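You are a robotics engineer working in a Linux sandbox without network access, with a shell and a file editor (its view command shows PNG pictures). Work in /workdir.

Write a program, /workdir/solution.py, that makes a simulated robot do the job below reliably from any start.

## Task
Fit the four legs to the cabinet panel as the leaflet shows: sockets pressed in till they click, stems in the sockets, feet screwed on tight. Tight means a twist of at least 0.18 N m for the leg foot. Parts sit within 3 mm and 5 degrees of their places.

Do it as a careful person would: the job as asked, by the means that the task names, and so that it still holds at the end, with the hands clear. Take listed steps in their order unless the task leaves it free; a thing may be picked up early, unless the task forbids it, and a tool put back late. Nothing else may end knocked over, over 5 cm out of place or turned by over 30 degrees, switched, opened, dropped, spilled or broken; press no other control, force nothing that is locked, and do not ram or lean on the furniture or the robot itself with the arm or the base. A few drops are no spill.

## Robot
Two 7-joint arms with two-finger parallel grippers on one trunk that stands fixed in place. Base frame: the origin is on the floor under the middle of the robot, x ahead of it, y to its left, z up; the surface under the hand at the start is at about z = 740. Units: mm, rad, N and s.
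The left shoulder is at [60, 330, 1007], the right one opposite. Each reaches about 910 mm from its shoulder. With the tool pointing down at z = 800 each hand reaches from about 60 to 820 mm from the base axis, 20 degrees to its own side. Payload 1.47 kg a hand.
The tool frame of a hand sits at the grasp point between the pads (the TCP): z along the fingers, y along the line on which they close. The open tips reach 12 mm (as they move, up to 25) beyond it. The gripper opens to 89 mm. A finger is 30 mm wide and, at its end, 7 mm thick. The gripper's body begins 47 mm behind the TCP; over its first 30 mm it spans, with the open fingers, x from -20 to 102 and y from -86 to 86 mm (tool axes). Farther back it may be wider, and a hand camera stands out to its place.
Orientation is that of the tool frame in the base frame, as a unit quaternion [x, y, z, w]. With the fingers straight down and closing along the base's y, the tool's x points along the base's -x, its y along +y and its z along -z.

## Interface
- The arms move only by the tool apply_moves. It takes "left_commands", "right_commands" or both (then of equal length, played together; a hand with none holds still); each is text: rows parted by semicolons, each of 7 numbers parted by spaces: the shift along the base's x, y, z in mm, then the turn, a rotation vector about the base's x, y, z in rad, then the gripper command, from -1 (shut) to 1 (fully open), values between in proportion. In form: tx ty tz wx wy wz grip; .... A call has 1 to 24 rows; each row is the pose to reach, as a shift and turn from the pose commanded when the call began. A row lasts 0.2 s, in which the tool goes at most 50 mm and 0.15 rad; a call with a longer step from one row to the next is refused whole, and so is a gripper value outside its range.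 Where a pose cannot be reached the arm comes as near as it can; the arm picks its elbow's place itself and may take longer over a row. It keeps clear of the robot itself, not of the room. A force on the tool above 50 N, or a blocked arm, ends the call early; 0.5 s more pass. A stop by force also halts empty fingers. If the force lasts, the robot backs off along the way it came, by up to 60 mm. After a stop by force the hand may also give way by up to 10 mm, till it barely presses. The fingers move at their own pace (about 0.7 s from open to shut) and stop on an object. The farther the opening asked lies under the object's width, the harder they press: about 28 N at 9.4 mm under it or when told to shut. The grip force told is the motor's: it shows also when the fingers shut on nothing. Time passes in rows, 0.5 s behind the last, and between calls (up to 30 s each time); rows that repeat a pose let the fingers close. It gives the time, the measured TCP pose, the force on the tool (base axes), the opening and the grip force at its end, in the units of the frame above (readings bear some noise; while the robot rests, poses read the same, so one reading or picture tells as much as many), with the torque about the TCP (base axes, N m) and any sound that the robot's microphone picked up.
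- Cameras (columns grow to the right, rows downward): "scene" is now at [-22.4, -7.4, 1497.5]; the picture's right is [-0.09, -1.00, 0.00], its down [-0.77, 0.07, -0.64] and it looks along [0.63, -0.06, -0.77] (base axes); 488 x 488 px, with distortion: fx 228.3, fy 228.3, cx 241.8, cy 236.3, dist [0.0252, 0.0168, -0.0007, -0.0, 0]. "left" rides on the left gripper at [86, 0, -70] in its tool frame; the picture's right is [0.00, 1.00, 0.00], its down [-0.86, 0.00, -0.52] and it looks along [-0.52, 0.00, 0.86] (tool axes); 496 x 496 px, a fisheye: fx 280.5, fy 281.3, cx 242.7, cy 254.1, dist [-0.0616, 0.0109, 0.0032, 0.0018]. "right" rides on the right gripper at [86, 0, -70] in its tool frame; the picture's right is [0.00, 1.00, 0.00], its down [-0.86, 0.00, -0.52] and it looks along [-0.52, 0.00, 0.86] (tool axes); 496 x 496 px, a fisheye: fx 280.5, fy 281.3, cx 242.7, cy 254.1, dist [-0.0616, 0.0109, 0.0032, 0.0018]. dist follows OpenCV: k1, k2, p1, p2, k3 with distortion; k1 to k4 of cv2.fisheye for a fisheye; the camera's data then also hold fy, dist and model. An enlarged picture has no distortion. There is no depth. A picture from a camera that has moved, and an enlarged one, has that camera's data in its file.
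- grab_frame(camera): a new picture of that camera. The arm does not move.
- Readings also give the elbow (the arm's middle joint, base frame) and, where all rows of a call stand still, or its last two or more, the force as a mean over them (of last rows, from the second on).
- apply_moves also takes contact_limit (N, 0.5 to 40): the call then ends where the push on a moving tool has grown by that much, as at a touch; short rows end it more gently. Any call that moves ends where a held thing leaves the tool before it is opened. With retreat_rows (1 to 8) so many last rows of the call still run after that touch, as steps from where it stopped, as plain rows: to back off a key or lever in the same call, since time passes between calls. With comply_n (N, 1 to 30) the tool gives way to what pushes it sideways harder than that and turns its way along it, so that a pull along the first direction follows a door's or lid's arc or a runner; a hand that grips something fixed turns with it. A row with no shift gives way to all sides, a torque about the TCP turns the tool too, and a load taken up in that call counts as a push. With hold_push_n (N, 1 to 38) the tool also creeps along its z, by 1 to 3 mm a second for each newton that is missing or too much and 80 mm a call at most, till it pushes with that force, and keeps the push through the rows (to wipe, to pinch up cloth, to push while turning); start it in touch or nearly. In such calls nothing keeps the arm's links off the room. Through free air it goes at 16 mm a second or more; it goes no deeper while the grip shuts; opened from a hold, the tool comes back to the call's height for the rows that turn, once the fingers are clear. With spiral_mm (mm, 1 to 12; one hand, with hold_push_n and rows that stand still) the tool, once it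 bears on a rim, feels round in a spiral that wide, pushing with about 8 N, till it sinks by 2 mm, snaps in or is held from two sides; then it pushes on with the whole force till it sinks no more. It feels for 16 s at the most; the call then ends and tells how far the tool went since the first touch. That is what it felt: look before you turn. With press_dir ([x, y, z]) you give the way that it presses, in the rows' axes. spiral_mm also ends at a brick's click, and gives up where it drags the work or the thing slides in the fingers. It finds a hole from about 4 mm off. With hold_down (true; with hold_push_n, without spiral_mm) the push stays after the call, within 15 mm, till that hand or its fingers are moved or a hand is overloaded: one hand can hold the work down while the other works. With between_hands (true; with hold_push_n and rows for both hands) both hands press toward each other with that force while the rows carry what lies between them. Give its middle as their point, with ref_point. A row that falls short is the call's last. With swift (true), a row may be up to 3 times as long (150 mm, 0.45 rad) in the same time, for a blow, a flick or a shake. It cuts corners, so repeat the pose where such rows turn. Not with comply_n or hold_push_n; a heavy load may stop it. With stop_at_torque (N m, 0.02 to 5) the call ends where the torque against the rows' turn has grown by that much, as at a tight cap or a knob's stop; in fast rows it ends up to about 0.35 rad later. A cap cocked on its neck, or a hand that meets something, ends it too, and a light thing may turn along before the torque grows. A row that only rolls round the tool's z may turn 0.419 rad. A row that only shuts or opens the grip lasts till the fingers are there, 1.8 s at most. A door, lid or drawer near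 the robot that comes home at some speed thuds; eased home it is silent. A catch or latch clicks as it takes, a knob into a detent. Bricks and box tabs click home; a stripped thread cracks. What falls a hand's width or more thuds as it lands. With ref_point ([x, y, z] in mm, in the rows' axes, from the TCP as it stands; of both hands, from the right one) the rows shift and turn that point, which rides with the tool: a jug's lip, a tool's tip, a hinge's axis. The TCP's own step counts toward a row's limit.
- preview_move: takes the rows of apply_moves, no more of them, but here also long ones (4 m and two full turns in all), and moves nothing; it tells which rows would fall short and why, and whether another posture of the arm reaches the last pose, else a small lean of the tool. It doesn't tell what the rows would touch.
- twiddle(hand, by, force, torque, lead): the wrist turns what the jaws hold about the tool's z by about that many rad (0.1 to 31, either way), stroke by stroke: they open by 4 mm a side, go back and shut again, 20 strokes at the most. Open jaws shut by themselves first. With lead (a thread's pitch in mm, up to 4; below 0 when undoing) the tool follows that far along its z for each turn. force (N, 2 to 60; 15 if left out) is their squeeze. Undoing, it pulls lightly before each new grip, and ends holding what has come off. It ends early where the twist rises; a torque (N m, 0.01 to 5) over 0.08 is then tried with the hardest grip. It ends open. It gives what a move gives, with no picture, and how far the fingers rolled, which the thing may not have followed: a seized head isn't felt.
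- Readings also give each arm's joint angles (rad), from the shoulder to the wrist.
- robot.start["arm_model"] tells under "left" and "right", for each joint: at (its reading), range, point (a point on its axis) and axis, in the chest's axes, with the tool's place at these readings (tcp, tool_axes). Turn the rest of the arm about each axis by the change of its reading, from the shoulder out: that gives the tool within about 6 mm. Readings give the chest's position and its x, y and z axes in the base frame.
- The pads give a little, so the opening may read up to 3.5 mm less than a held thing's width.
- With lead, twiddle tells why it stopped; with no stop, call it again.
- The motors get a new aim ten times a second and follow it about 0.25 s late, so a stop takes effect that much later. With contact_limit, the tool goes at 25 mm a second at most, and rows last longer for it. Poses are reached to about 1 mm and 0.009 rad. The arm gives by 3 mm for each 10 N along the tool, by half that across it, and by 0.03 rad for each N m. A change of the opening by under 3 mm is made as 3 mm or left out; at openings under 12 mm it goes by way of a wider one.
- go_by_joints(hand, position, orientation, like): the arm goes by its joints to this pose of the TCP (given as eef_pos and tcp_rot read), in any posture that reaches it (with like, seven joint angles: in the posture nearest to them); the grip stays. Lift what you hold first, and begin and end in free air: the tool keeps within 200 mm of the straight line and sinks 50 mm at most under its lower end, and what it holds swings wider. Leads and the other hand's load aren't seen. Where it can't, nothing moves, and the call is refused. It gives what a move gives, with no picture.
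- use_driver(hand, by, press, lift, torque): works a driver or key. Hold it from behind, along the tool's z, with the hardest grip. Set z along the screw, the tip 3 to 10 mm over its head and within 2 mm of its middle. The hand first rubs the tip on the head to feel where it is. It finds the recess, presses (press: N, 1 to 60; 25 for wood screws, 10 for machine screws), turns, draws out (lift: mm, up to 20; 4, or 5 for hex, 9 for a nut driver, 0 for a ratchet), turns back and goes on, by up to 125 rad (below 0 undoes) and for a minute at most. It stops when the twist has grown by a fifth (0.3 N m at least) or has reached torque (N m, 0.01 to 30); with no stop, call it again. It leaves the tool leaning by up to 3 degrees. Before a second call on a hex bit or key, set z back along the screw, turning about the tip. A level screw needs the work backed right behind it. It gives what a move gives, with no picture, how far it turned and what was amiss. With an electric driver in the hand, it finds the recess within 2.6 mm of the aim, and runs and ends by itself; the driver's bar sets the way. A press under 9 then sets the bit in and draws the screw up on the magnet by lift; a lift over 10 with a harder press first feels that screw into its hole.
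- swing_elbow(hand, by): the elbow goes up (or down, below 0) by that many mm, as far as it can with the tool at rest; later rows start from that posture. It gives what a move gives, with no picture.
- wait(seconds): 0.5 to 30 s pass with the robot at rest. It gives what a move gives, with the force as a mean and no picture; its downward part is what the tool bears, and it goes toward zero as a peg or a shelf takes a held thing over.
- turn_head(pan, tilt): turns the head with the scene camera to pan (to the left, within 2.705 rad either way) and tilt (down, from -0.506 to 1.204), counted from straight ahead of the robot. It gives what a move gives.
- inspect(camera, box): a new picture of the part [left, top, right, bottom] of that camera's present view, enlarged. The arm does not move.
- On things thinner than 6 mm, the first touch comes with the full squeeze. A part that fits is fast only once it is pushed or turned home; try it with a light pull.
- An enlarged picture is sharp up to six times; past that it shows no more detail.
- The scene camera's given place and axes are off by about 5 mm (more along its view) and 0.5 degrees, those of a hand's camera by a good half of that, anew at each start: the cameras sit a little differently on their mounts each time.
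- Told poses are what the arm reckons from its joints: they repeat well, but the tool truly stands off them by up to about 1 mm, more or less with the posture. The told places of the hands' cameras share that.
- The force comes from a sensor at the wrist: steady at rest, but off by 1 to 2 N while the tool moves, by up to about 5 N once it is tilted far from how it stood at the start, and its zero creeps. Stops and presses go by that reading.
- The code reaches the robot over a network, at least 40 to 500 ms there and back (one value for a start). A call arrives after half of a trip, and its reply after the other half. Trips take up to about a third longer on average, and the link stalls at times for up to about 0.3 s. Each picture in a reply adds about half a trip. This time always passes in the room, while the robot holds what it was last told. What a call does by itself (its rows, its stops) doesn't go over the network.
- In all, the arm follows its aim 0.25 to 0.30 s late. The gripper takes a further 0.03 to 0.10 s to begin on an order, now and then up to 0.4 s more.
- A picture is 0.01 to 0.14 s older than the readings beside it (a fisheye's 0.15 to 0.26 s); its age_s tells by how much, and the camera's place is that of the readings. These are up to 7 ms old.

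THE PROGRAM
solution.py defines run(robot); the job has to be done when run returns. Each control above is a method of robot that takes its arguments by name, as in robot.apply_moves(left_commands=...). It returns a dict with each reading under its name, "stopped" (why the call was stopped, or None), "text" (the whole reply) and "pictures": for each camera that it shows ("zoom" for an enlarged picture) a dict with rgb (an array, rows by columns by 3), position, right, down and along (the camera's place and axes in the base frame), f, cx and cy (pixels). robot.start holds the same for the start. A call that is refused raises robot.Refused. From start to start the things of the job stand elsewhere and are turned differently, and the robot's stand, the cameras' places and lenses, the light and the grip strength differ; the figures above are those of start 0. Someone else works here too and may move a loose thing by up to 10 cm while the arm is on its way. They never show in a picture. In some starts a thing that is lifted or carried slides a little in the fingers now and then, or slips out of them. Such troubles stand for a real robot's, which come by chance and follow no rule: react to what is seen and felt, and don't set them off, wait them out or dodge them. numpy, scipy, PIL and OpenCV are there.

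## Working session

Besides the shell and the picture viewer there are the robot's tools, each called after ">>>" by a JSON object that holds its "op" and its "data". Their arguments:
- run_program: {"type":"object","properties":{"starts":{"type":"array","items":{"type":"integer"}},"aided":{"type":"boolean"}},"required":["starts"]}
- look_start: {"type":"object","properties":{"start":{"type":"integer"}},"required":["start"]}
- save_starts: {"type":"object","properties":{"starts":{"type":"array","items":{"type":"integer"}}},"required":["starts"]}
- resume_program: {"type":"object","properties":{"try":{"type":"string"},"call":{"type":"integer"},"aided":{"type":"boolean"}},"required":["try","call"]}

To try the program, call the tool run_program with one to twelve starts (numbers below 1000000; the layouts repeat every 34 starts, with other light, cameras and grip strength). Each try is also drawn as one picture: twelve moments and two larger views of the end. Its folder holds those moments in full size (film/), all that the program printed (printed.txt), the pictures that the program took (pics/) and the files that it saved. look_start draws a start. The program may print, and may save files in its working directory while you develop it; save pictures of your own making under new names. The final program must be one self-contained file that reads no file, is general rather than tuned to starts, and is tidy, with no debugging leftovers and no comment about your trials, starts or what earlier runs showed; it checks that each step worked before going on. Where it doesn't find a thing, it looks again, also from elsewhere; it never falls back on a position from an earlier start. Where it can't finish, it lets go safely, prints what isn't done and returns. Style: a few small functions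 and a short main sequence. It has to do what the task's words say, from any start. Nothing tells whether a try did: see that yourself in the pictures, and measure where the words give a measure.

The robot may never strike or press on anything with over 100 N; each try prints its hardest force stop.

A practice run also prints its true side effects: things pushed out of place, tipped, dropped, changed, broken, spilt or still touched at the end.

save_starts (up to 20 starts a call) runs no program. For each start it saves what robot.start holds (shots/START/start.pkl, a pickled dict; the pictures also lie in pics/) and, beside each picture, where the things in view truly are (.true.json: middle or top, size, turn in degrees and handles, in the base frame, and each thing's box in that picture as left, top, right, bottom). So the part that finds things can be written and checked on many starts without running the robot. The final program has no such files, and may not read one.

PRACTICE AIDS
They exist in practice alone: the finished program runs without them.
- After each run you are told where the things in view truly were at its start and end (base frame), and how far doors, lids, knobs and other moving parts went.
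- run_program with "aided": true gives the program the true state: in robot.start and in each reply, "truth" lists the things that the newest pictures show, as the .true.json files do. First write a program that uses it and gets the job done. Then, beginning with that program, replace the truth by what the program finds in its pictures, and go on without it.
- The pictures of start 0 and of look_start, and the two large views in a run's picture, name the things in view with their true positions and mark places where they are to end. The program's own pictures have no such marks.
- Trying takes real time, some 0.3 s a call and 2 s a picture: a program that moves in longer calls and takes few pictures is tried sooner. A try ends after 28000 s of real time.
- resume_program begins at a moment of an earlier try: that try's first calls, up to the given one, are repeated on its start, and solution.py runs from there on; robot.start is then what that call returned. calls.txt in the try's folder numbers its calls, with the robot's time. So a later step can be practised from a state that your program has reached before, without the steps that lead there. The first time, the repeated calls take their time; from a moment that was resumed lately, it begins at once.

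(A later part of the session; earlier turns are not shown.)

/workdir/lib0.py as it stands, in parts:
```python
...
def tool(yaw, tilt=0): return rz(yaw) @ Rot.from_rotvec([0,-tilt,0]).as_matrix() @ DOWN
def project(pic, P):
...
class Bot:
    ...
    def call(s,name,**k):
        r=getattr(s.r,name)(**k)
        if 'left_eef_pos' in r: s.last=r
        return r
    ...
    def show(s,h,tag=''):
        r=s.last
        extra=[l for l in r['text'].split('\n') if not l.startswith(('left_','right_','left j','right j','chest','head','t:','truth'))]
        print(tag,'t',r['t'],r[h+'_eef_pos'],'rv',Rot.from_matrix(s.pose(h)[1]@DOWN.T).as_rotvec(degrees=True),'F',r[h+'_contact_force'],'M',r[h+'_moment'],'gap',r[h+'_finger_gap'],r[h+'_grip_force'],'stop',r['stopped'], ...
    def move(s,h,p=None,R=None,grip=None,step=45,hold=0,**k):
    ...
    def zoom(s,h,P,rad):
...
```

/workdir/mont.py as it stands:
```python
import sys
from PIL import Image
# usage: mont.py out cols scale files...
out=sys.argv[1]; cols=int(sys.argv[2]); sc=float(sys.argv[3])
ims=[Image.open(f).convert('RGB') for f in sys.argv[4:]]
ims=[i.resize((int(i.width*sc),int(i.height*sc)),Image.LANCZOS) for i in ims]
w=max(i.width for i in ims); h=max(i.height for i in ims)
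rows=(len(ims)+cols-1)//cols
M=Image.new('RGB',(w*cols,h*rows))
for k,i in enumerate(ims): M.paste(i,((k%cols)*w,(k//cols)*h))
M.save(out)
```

View /workdir/tmp/a.png

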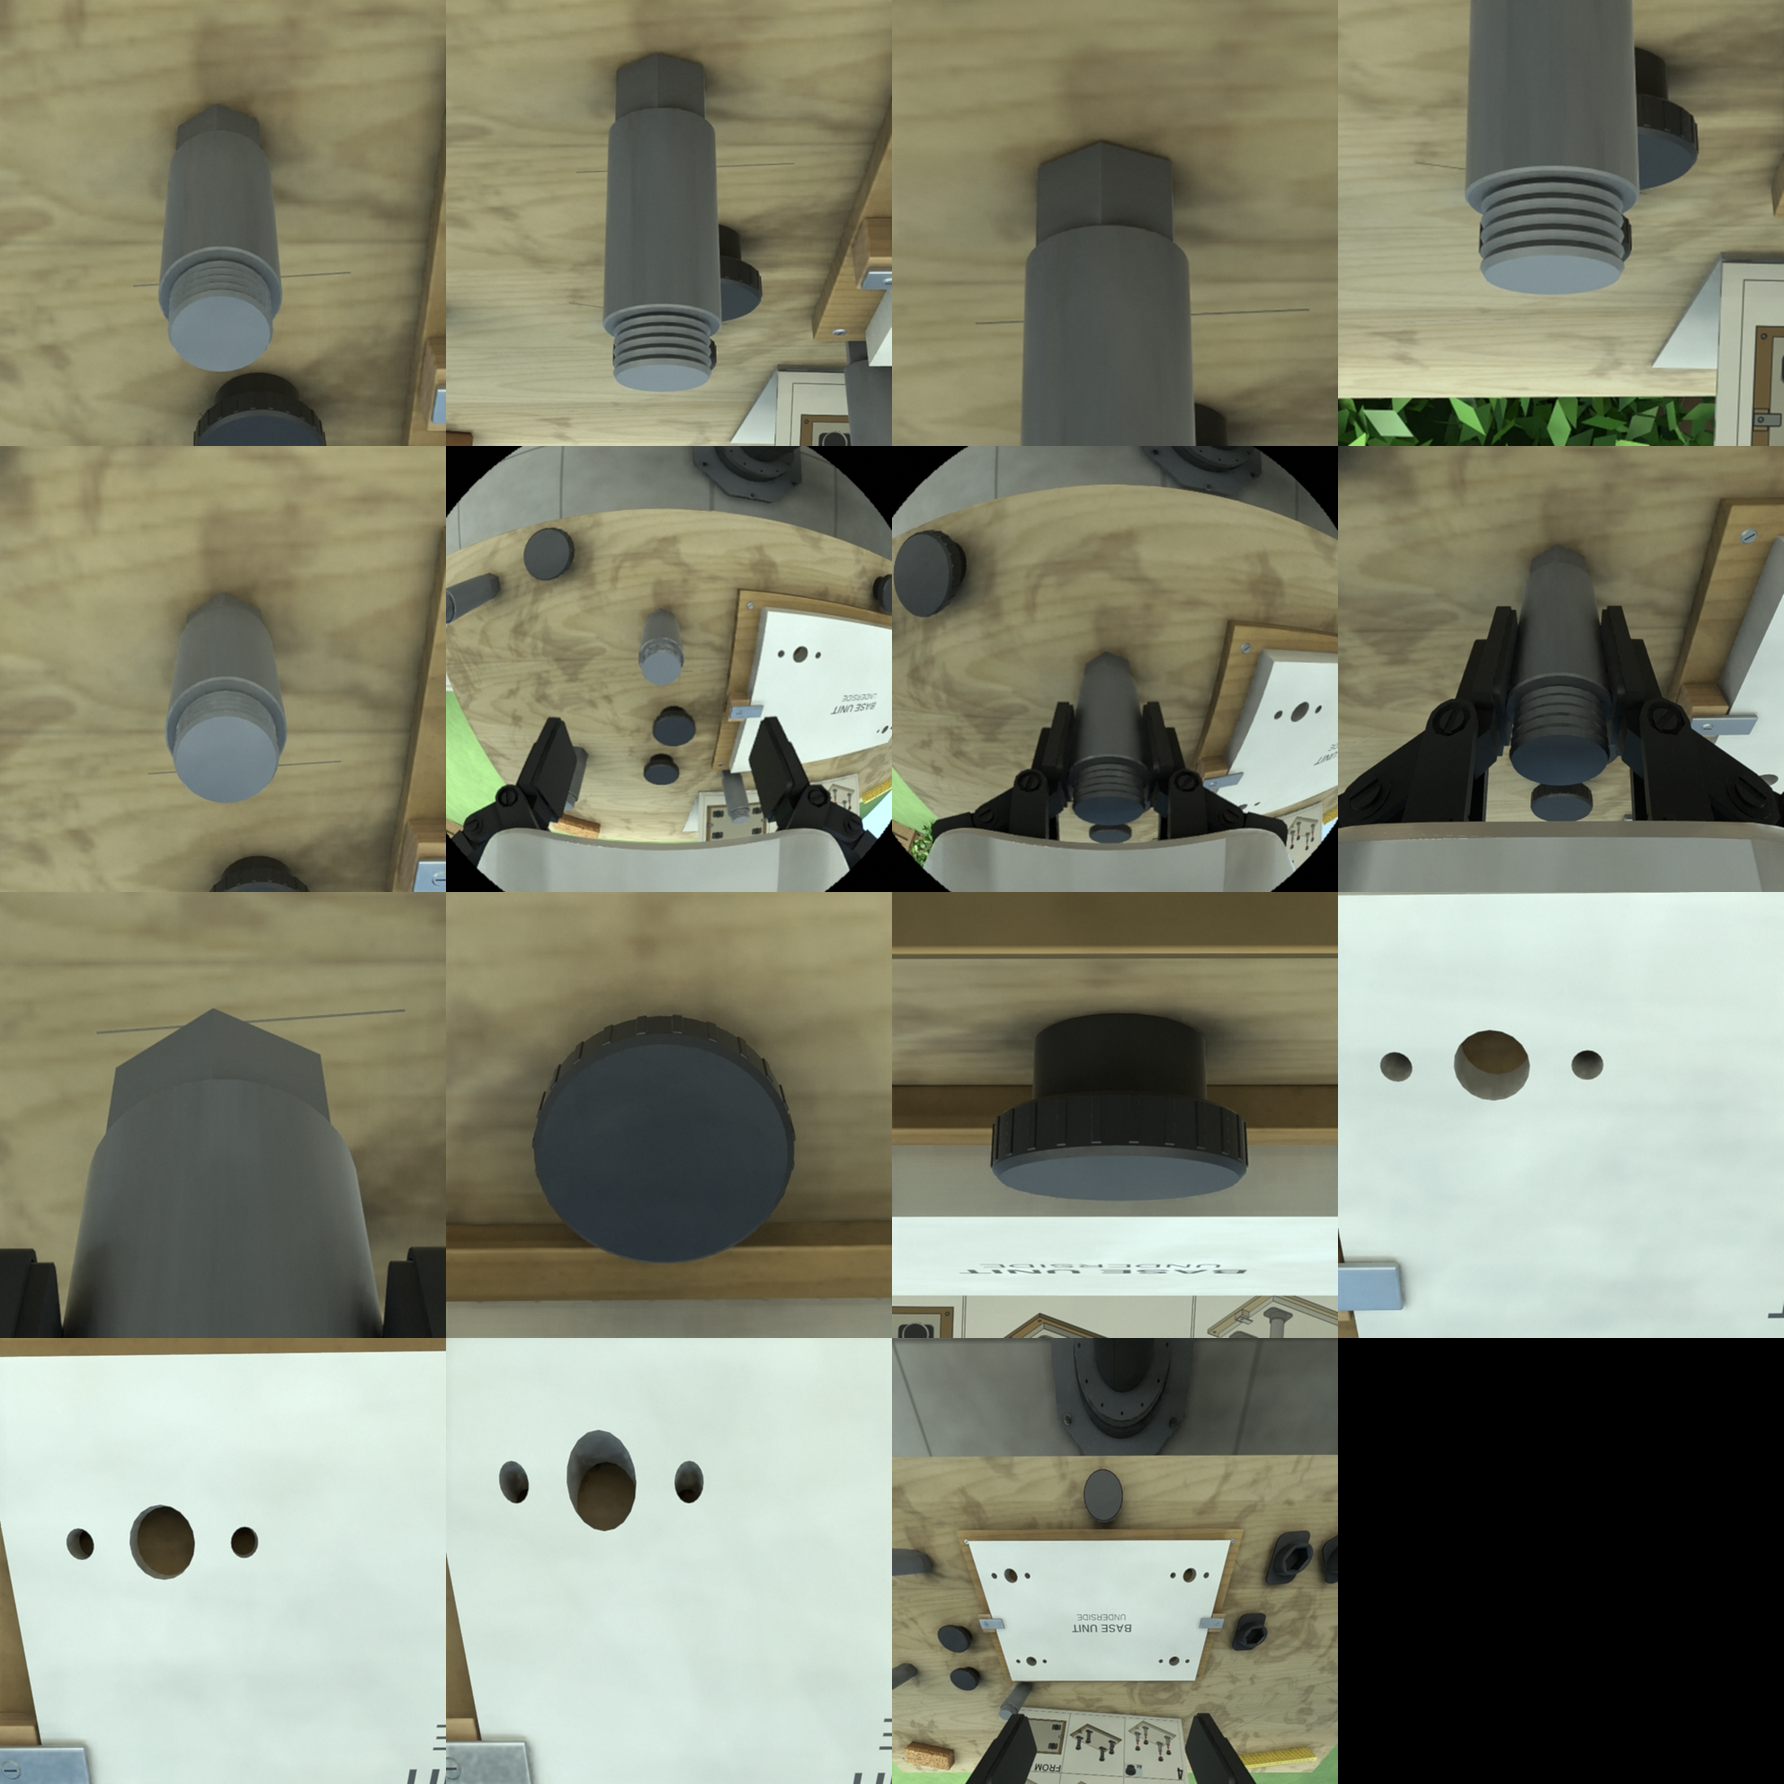

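```bash
cd /workdir; cat > dev.py <<'EOF'
import json, numpy as np, cv2
from PIL import Image
from lib0 import project
np.set_printoptions(precision=2, suppress=True, linewidth=200)
def load(path):
    path=path.replace('.png','')
    d=json.load(open(path+'.json'))
    d={k:(np.array(v) if isinstance(v,list) else v) for k,v in d.items()}
    d['rgb']=np.array(Image.open(path+'.png').convert('RGB'))
    return d
def ray(pic,uv):
    uv=np.asarray(uv,float)
    return ((uv[...,0:1]-pic['cx'])/pic['f'])*pic['right']+((uv[...,1:2]-pic['cy'])/pic['f'])*pic['down']+pic['along']
def hit(pic,uv,z):
    d=ray(pic,uv); return pic['position']+d*((z-pic['position'][2])/d[...,2:3])
def ortho(pic,c,z,half,res):
    n=int(2*half/res); g=(np.arange(n)-(n-1)/2)*res
    X,Y=np.meshgrid(c[0]-g,c[1]-g,indexing='ij')
    uv=project(pic,np.stack([X,Y,np.full_like(X,z)],-1)).astype(np.float32)
    return cv2.remap(pic['rgb'],uv[...,0],uv[...,1],cv2.INTER_CUBIC)
def save(n,im): Image.fromarray(im).save(n)
EOF
cat > t1.py <<'EOF'
from dev import *
from scipy.optimize import least_squares
obs=[]
for n in (31,33,35):
    p=load(f'runs/005_start0/pics/0{n}_zoom')
    g=p['rgb'].astype(float).mean(2)
    cs,_=cv2.findContours((g<170).astype(np.uint8),cv2.RETR_LIST,cv2.CHAIN_APPROX_NONE)
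    cs=[c[:,0].astype(float) for c in cs if 300<cv2.contourArea(c)<9000 and c.min()>1 and c.max()<494 and cv2.contourArea(c)/cv2.contourArea(cv2.convexHull(c))>.9]
    cs.sort(key=lambda c:c[:,0].mean())
    obs.append((p,cs))
for z in (764,766,768,770,772,774):
    print(z)
    for p,cs in obs:
        out=[]
        for c in cs:
            P=hit(p,c,z)[:,:2]
            e=cv2.fitEllipse(P.astype(np.float32)); out.append(np.r_[e[0],e[1]])
        print('  ',*out)
p=load('runs/005_start0/pics/037_zoom')
save('tmp/a.png',ortho(p,[620,-30],768,220,0.5))
p=load('runs/004_start0/pics/006_zoom')
a=[ortho(p,[519,245],z,50,0.2) for z in (754,775)]
p=load('runs/004_start0/pics/004_zoom')
b=[ortho(p,[519,245],z,50,0.2) for z in (754,775)]
im=np.vstack([np.hstack(a),np.hstack(b)])
im=(255*(im/255.)**0.55).astype(np.uint8)
for k in range(0,1000,50): im[k,::4]=(255,0,0); im[::4,k]=(255,0,0)
save('tmp/b.png',im)
EOF
python3 t1.py
```

```text
764
   [ 543.71 -217.5     8.93    8.93] [ 543.49 -190.31   21.29   21.38] [ 543.28 -163.14    8.87    8.88]
   [ 540.13 -215.85    8.79    8.85] [ 539.89 -188.78   21.18   21.21] [ 539.69 -161.73    8.76    8.85]
   [ 537.04 -217.53    8.86    8.93] [ 536.92 -190.43   21.24   21.33] [ 536.78 -163.33    8.85    8.93]
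766
   [ 542.85 -217.04    8.84    8.84] [ 542.63 -190.12   21.08   21.17] [ 542.42 -163.21    8.79    8.8 ]
   [ 540.07 -215.39    8.71    8.77] [ 539.83 -188.59   20.97   21.01] [ 539.63 -161.79    8.67    8.77]
   [ 537.67 -217.05    8.77    8.84] [ 537.56 -190.22   21.04   21.12] [ 537.42 -163.39    8.77    8.84]
768
   [ 541.98 -216.58    8.75    8.76] [ 541.76 -189.92   20.88   20.97] [ 541.56 -163.28    8.7     8.71]
   [ 540.01 -214.93    8.62    8.68] [ 539.77 -188.39   20.77   20.8 ] [ 539.57 -161.86    8.59    8.68]
   [ 538.31 -216.58    8.69    8.75] [ 538.19 -190.01   20.83   20.91] [ 538.06 -163.44    8.68    8.76]
770
   [ 541.11 -216.13    8.67    8.67] [ 540.89 -189.73   20.67   20.76] [ 540.69 -163.35    8.62    8.63]
   [ 539.94 -214.47    8.54    8.59] [ 539.71 -188.19   20.56   20.6 ] [ 539.51 -161.92    8.5     8.6 ]
   [ 538.94 -216.11    8.6     8.67] [ 538.83 -189.8    20.63   20.7 ] [ 538.69 -163.49    8.59    8.67]
772
   [ 540.24 -215.67    8.58    8.59] [ 540.03 -189.54   20.46   20.55] [ 539.83 -163.42    8.53    8.54]
   [ 539.88 -214.01    8.45    8.51] [ 539.65 -188.     20.36   20.39] [ 539.45 -161.99    8.42    8.51]
   [ 539.58 -215.64    8.51    8.58] [ 539.47 -189.59   20.42   20.5 ] [ 539.33 -163.55    8.51    8.58]
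774
   [ 539.38 -215.22    8.49    8.5 ] [ 539.16 -189.34   20.26   20.35] [ 538.97 -163.49    8.45    8.46]
   [ 539.82 -213.55    8.37    8.42] [ 539.59 -187.8    20.15   20.18] [ 539.39 -162.06    8.33    8.42]
   [ 540.21 -215.17    8.43    8.49] [ 540.1  -189.38   20.21   20.29] [ 539.97 -163.6     8.42    8.5 ]
```

View /workdir/tmp/b.png

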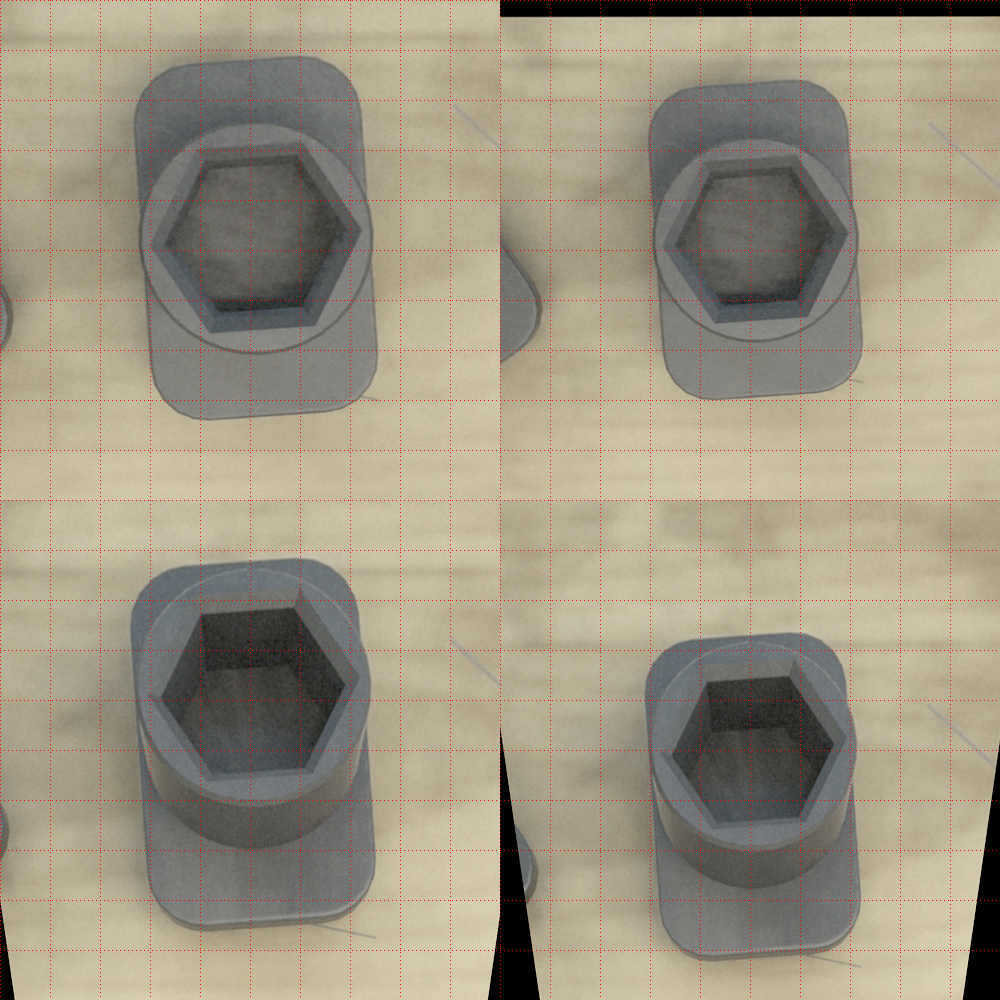

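View /workdir/tmp/a.png

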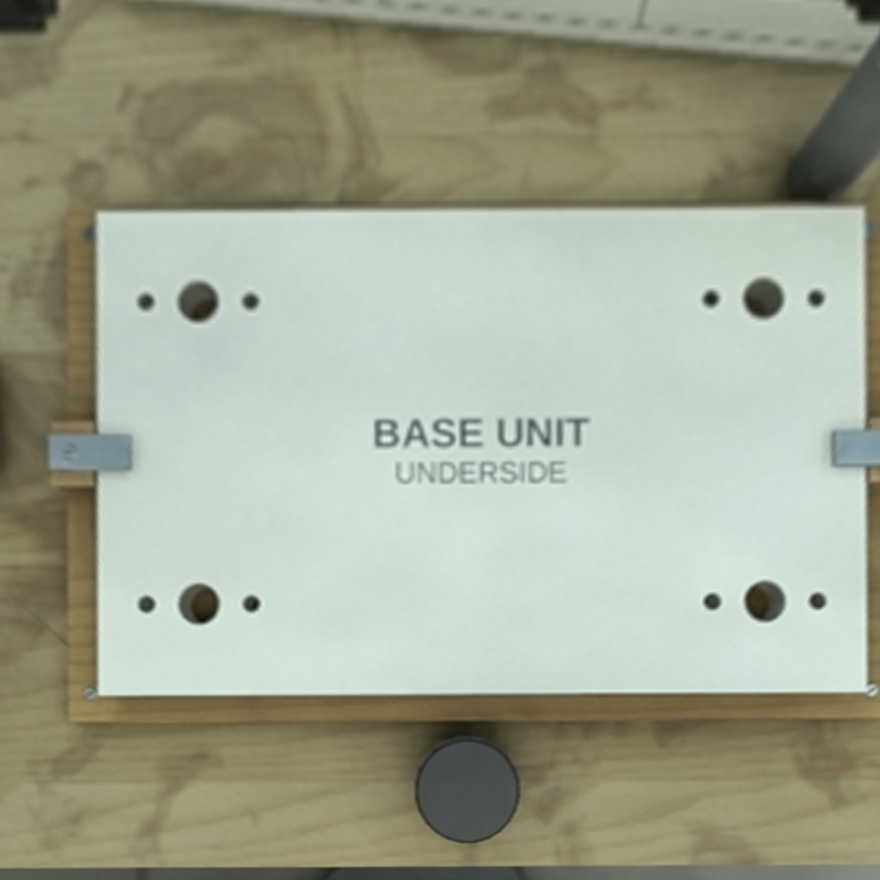

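```bash
cd /workdir; cat > body.py <<'EOF'
def run(robot):
    b=Bot(robot)
    b.move('left',[400,400,1050],tool(0))
    rng=np.random.default_rng(0)
    log=[]
    # exact command tracking
    p0=np.array(robot.start['right_eef_pos']); R0=Rot.from_quat(robot.start['right_tcp_rot']).as_matrix()
    cmd=[p0,R0]
    def go(p,R,hold=0):
        d=np.array(p,float)-cmd[0]; w=Rot.from_matrix(R@cmd[1].T).as_rotvec()
        n=max(1,int(np.ceil(max(np.linalg.norm(d)/45,np.linalg.norm(w)/0.14))))
        rows=[np.r_[d,w]*(i+1)/n for i in range(n)]+[np.r_[d,w]]*hold
        b.call('apply_moves',right_commands=';'.join(' '.join('%.4f'%v for v in list(x)+[1]) for x in rows))
        cmd[:]=[np.array(p,float),R]
    for i in range(14):
        off=rng.normal(size=3)*[30,30,15]
        go(np.array([560,-190,900])+off,tool(0))
        go([560,-190,900],tool(0))
        b.show('right')
        z=b.zoom('right',[540,-190,770],45)
        log.append((cmd[0],cmd[1],{k:v for k,v in b.last.items() if k not in('pictures','text')},z))
        if i<5:
            b.call('wait',seconds=1); b.show('right','  w')
            z=b.zoom('right',[540,-190,770],45)
            log.append((cmd[0],cmd[1],{k:v for k,v in b.last.items() if k not in('pictures','text')},z))
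    pickle.dump(log,open('log.pkl','wb'))
EOF
cat lib0.py body.py > solution.py
```

```text
(no output)
```

>>> {"op": "run_program", "data": {"starts": [0], "aided": true}}

```text
start 0: the program ran to its end; ended at 41 s after 53 calls; force stops 0; side effects: none; picture: runs/006_start0/film.png
truly, at the start (base frame, mm): leg stem middle [723.0, -472.0, 790.0], turned -67.0 degrees; leg stem middle [459.0, -544.0, 790.0], turned -87.0 degrees; leg stem middle [767.0, -230.0, 790.0], turned -145.0 degrees; leg stem middle [520.0, -342.0, 790.0], turned 154.0 degrees; leg socket middle [519.0, 245.0, 757.0], turned 4.0 degrees; leg foot middle [447.0, -42.0, 755.0], turned -111.0 degrees; leg socket middle [542.0, 443.0, 757.0], turned 104.0 degrees; leg foot middle [437.0, -449.0, 755.0], turned -90.0 degrees; leg socket middle [639.0, 227.0, 757.0], turned 3.0 degrees; leg foot middle [646.0, -327.0, 755.0], turned 157.0 degrees; leg socket middle [516.0, 329.0, 757.0], turned 35.0 degrees; leg foot middle [736.0, -343.0, 755.0], turned 78.0 degrees
truly, at the end (base frame, mm): leg stem middle [723.0, -472.0, 790.0], turned -67.0 degrees; leg stem middle [459.0, -544.0, 790.0], turned -87.0 degrees; leg stem middle [767.0, -230.0, 790.0], turned -145.0 degrees; leg stem middle [520.0, -342.0, 790.0], turned 154.0 degrees; leg socket middle [519.0, 245.0, 757.0], turned 4.0 degrees; leg foot middle [447.0, -42.0, 755.0], turned -111.0 degrees; leg socket middle [542.0, 443.0, 757.0], turned 104.0 degrees; leg foot middle [437.0, -449.0, 755.0], turned -90.0 degrees; leg socket middle [639.0, 227.0, 757.0], turned 3.0 degrees; leg foot middle [646.0, -327.0, 755.0], turned 157.0 degrees; leg socket middle [516.0, 329.0, 757.0], turned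 35.0 degrees; leg foot middle [736.0, -343.0, 755.0], turned 78.0 degrees; cabinet leg leaflet middle [941.0, -76.0, 873.0], turned -96.0 degrees
 t 4.8 [559.6, -190.9, 900.1] rv [ 0.   -0.11  0.11] F [0.0, 0.0, 0.0] M [0.0, -0.02, 0.0] gap 88.9 0.2 stop None []
  w t 6.5 [559.5, -190.8, 900.3] rv [ 0.   -0.11  0.11] F [0.0, 0.0, 0.0] M [-0.01, -0.01, 0.0] gap 88.9 0.0 stop None []
 t 8.4 [560.0, -191.4, 899.5] rv [0. 0. 0.] F [0.2, -0.4, 0.0] M [0.05, 0.03, 0.01] gap 88.9 0.1 stop None []
  w t 10.1 [559.9, -190.9, 899.8] rv [ 0.   -0.11  0.11] F [0.1, -0.3, 0.1] M [0.04, 0.02, 0.0] gap 88.9 0.0 stop None []
 t 12.4 [559.8, -191.1, 900.0] rv [ 0.   -0.11  0.11] F [0.3, -0.3, -0.1] M [0.03, 0.04, -0.01] gap 88.9 0.1 stop None []
  w t 14.2 [559.8, -190.9, 900.1] rv [ 0.   -0.11  0.11] F [0.3, -0.3, -0.2] M [0.02, 0.05, 0.0] gap 88.9 0.1 stop None []
 t 16.0 [559.9, -190.8, 900.5] rv [0.   0.11 0.  ] F [0.5, -0.2, -0.3] M [0.03, 0.05, 0.0] gap 88.9 0.1 stop None []
  w t 17.7 [559.6, -190.6, 900.5] rv [ 0.   -0.11  0.11] F [-0.1, -0.2, 0.0] M [0.03, -0.02, -0.01] gap 88.9 0.1 stop None []
 t 20.2 [560.0, -190.5, 899.6] rv [0.   0.11 0.11] F [0.0, -0.3, 0.3] M [0.04, -0.02, 0.0] gap 88.9 0.1 stop None []
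  w t 21.9 [559.8, -190.5, 899.8] rv [ 0.   -0.11  0.11] F [0.0, -0.3, 0.3] M [0.04, -0.02, -0.01] gap 88.9 0.1 stop None []
 t 23.7 [559.8, -191.1, 899.5] rv [0.   0.   0.11] F [0.0, -0.2, 0.0] M [0.03, -0.01, 0.0] gap 88.9 0.1 stop None []
 t 25.7 [559.4, -190.6, 899.6] rv [-0.11  0.    0.  ] F [0.2, -0.3, -0.1] M [0.02, 0.03, 0.0] gap 88.9 0.1 stop None []
 t 28.0 [559.7, -190.6, 900.0] rv [-0.11  0.    0.  ] F [0.0, -0.1, 0.2] M [0.01, -0.01, 0.0] gap 88.9 0.1 stop None []
 t 30.9 [559.8, -191.1, 899.4] rv [-0.11  0.11  0.  ] F [0.2, -0.1, 0.1] M [0.02, 0.04, 0.0] gap 88.9 0.1 stop None []
 t 33.5 [560.0, -191.0, 900.1] rv [-0.11  0.11  0.  ] F [0.2, -0.1, -0.1] M [0.02, 0.03, -0.01] gap 88.9 0.1 stop None []
 t 35.3 [559.8, -190.2, 901.1] rv [0.   0.23 0.  ] F [0.2, 0.0, 0.5] M [0.02, 0.02, 0.0] gap 88.9 0.1 stop None []
 t 37.0 [559.6, -190.8, 900.0] rv [-0.11  0.    0.  ] F [0.0, -0.2, 0.4] M [0.03, 0.0, 0.0] gap 88.9 0.0 stop None []
 t 38.9 [560.3, -190.1, 900.7] rv [-0.11  0.11  0.11] F [0.1, 0.2, 0.2] M [-0.03, 0.02, 0.01] gap 88.9 0.1 stop None []
 t 41.0 [559.9, -191.3, 900.2] rv [-0.23  0.   -0.11] F [0.5, -0.4, -0.1] M [0.04, 0.07, 0.01] gap 88.9 0.1 stop None []
```

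```bash
cd /workdir; cat > t2.py <<'EOF'
from dev import *
import pickle
log=pickle.load(open('runs/006_start0/log.pkl','rb'))
for p0,R0,r,p in log:
    g=p['rgb'].astype(float).mean(2)
    cs,_=cv2.findContours((g<170).astype(np.uint8),cv2.RETR_LIST,cv2.CHAIN_APPROX_NONE)
    cs=[c[:,0].astype(float) for c in cs if 300<cv2.contourArea(c)<19000 and c.min()>1 and c.max()<494 and cv2.contourArea(c)/cv2.contourArea(cv2.convexHull(c))>.9]
    cs.sort(key=lambda c:c[:,0].mean())
    C=np.mean([cv2.fitEllipse(hit(p,c,772)[:,:2].astype(np.float32))[0] for c in cs],0)
    print(r['t'],r['right_eef_pos'],p['position'],np.round(p['along'],4).tolist(),p['age_s'],len(cs),C)
for n in (31,33,35):
    print(open(f'runs/005_start0/pics/0{n}_zoom.json').read())
EOF
python3 t2.py
```

```text
4.8 [559.6, -190.9, 900.1] [ 473.  -190.3  970.9] [0.5186, 0.0017, -0.8551] 0.226 3 [ 539.17 -189.87]
6.5 [559.5, -190.8, 900.3] [ 473.  -190.2  971. ] [0.5186, 0.0019, -0.855] 0.218 0 nan
8.4 [560.0, -191.4, 899.5] [ 473.3 -190.3  970.5] [0.5183, 0.0015, -0.8552] 0.213 3 [ 539.21 -190.37]
10.1 [559.9, -190.9, 899.8] [ 473.2 -190.4  970.6] [0.5186, 0.0019, -0.855] 0.232 0 nan
12.4 [559.8, -191.1, 900.0] [ 473.1 -190.2  970.6] [0.5188, 0.0022, -0.8549] 0.212 3 [ 538.61 -189.65]
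14.2 [559.8, -190.9, 900.1] [ 473.2 -190.2  970.7] [0.5186, 0.002, -0.855] 0.207 3 [ 538.9  -189.76]
16.0 [559.9, -190.8, 900.5] [ 473.3 -189.8  970.9] [0.5166, 0.0015, -0.8563] 0.222 3 [ 540.22 -188.5 ]
17.7 [559.6, -190.6, 900.5] [ 473.1 -190.   970.8] [0.5187, 0.0017, -0.855] 0.237 3 [ 538.97 -189.95]
20.2 [560.0, -190.5, 899.6] [ 473.6 -189.8  970.3] [0.5173, 0.0012, -0.8558] 0.21 3 [ 538.54 -191.05]
21.9 [559.8, -190.5, 899.8] [ 473.3 -189.7  970.3] [0.5186, 0.0015, -0.855] 0.216 0 nan
23.7 [559.8, -191.1, 899.5] [ 473.3 -190.3  970.1] [0.5182, 0.0013, -0.8553] 0.237 3 [ 538.84 -189.49]
25.7 [559.4, -190.6, 899.6] [ 473.2 -189.6  970.3] [0.5169, -0.0003, -0.8561] 0.235 3 [ 539.56 -191.08]
28.0 [559.7, -190.6, 900.0] [ 473.5 -189.9  970.6] [0.5168, -0.0006, -0.8562] 0.209 3 [ 539.39 -189.38]
30.9 [559.8, -191.1, 899.4] [ 473.6 -190.4  970.1] [0.5163, -0.0004, -0.8564] 0.238 1 [ 539.   -216.01]
33.5 [560.0, -191.0, 900.1] [ 473.5 -190.2  970.9] [0.5169, -0.0006, -0.8561] 0.22 3 [ 538.91 -190.22]
35.3 [559.8, -190.2, 901.1] [ 473.3 -189.2  971.6] [0.5147, 0.0007, -0.8574] 0.212 3 [ 539.24 -188.04]
37.0 [559.6, -190.8, 900.0] [ 473.2 -190.3  970.5] [0.5171, -0.0008, -0.856] 0.227 3 [ 538.28 -190.81]
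38.9 [560.3, -190.1, 900.7] [ 473.4 -189.5  971.4] [0.5155, 0.0004, -0.8569] 0.235 3 [ 539.57 -188.32]
41.0 [559.9, -191.3, 900.2] [ 473.2 -189.8  971. ] [0.5172, -0.0013, -0.8558] 0.236 3 [ 538.64 -191.12]
{"position": [454.0, -170.3, 970.8], "right": [0.0019, 1.0, 0.0026], "down": [0.8561, -0.0031, 0.5167], "along": [0.5167, 0.0012, -0.8561], "f": 873.3, "cx": 250.3, "cy": 311.1, "age_s": 0.22}
{"position": [533.6, -168.5, 970.2], "right": [0.0014, 1.0, -0.0046], "down": [0.8562, 0.0012, 0.5166], "along": [0.5166, -0.0047, -0.8562], "f": 607.7, "cx": 245.3, "cy": 569.7, "age_s": 0.234}
{"position": [602.5, -168.9, 970.2], "right": [-0.0023, 1.0, 0.0055], "down": [0.8541, -0.0008, 0.5202], "along": [0.5202, 0.0058, -0.854], "f": 509.4, "cx": 253.3, "cy": 746.5, "age_s": 0.237}
numpy/_core/fromnumeric.py:3860: RuntimeWarning: Mean of empty slice.
  return _methods._mean(a, axis=axis, dtype=dtype,
numpy/_core/_methods.py:144: RuntimeWarning: invalid value encountered in scalar divide
  ret = ret.dtype.type(ret / rcount)
```

```bash
cd /workdir; sed -i 's/(g<170)/(g<0.75*np.median(g))/; s/len(cs),C)/len(cs),C,np.median(g))/' t2.py; python3 t2.py 2>&1 | head -19;  python3 mont.py tmp/a.png 5 0.6 $(ls runs/006_start0/pics/*.png | grep -v 000_ | head -10)
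```

```text
4.8 [559.6, -190.9, 900.1] [ 473.  -190.3  970.9] [0.5186, 0.0017, -0.8551] 0.226 3 [ 539.14 -189.88] 185.33333333333334
6.5 [559.5, -190.8, 900.3] [ 473.  -190.2  971. ] [0.5186, 0.0019, -0.855] 0.218 3 [ 538.82 -189.7 ] 164.0
8.4 [560.0, -191.4, 899.5] [ 473.3 -190.3  970.5] [0.5183, 0.0015, -0.8552] 0.213 3 [ 539.2  -190.38] 193.0
10.1 [559.9, -190.9, 899.8] [ 473.2 -190.4  970.6] [0.5186, 0.0019, -0.855] 0.232 3 [ 538.77 -189.71] 169.33333333333334
12.4 [559.8, -191.1, 900.0] [ 473.1 -190.2  970.6] [0.5188, 0.0022, -0.8549] 0.212 3 [ 538.58 -189.65] 178.33333333333334
14.2 [559.8, -190.9, 900.1] [ 473.2 -190.2  970.7] [0.5186, 0.002, -0.855] 0.207 3 [ 538.86 -189.77] 175.33333333333334
16.0 [559.9, -190.8, 900.5] [ 473.3 -189.8  970.9] [0.5166, 0.0015, -0.8563] 0.222 3 [ 540.2 -188.5] 185.0
17.7 [559.6, -190.6, 900.5] [ 473.1 -190.   970.8] [0.5187, 0.0017, -0.855] 0.237 3 [ 538.94 -189.95] 180.66666666666666
20.2 [560.0, -190.5, 899.6] [ 473.6 -189.8  970.3] [0.5173, 0.0012, -0.8558] 0.21 3 [ 538.51 -191.07] 178.0
21.9 [559.8, -190.5, 899.8] [ 473.3 -189.7  970.3] [0.5186, 0.0015, -0.855] 0.216 3 [ 538.9  -189.83] 156.0
23.7 [559.8, -191.1, 899.5] [ 473.3 -190.3  970.1] [0.5182, 0.0013, -0.8553] 0.237 3 [ 538.82 -189.5 ] 182.66666666666666
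25.7 [559.4, -190.6, 899.6] [ 473.2 -189.6  970.3] [0.5169, -0.0003, -0.8561] 0.235 3 [ 539.54 -191.08] 175.66666666666666
28.0 [559.7, -190.6, 900.0] [ 473.5 -189.9  970.6] [0.5168, -0.0006, -0.8562] 0.209 3 [ 539.36 -189.39] 179.33333333333334
30.9 [559.8, -191.1, 899.4] [ 473.6 -190.4  970.1] [0.5163, -0.0004, -0.8564] 0.238 3 [ 538.8  -190.03] 173.0
33.5 [560.0, -191.0, 900.1] [ 473.5 -190.2  970.9] [0.5169, -0.0006, -0.8561] 0.22 3 [ 538.89 -190.22] 184.66666666666666
35.3 [559.8, -190.2, 901.1] [ 473.3 -189.2  971.6] [0.5147, 0.0007, -0.8574] 0.212 3 [ 539.22 -188.04] 187.66666666666666
37.0 [559.6, -190.8, 900.0] [ 473.2 -190.3  970.5] [0.5171, -0.0008, -0.856] 0.227 3 [ 538.25 -190.81] 176.0
38.9 [560.3, -190.1, 900.7] [ 473.4 -189.5  971.4] [0.5155, 0.0004, -0.8569] 0.235 3 [ 539.56 -188.36] 174.33333333333334
41.0 [559.9, -191.3, 900.2] [ 473.2 -189.8  971. ] [0.5172, -0.0013, -0.8558] 0.236 3 [ 538.61 -191.13] 186.66666666666666
```

View /workdir/tmp/a.png

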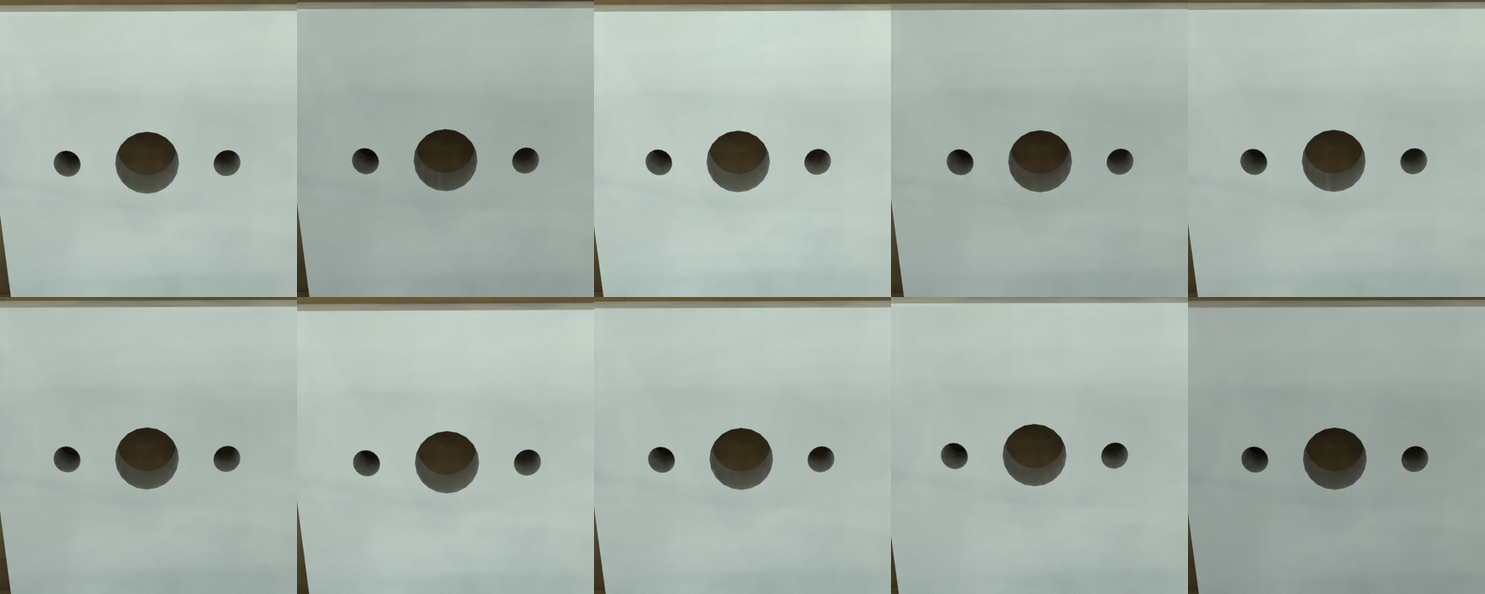

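```bash
cd /workdir; cat > t3.py <<'EOF'
from dev import *
import pickle
from scipy.spatial.transform import Rotation as Rot
d=pickle.load(open('shots/0/start.pkl','rb'))
m=d['arm_model']['left']
P=np.array(m['point']); A=np.array(m['axis'])
best=[]
for q in np.linspace(*m['range'][3],200):
    w=P[3]+Rot.from_rotvec(A[3]*(q-m['at'][3])).apply(P[4]-P[3])
    best.append((np.linalg.norm(w-P[0]),q))
print(max(best),min(best), best[-1], best[0])
ims=[]
for s in (0,2,5,10):
    p=load(f'shots/{s}/pics/000_scene')
    im=ortho(p,[700,0],0,1600,6.4)
    for k in range(-1500,1501,500):
        im[::3,int(250-k/6.4)]=(255,0,0); 
        r=int(250-(k+500-700)/6.4)
        if 0<=r<500: im[r,::3]=(255,0,0)
    ims.append(im)
save('tmp/a.png',np.hstack(ims))
EOF
python3 t3.py
```

```text
(np.float64(648.7648800691685), np.float64(0.39949668341708544)) (np.float64(133.99969759316573), np.float64(3.15905)) (np.float64(133.99969759316573), np.float64(3.15905)) (np.float64(632.3647549633365), np.float64(-0.05236))
```

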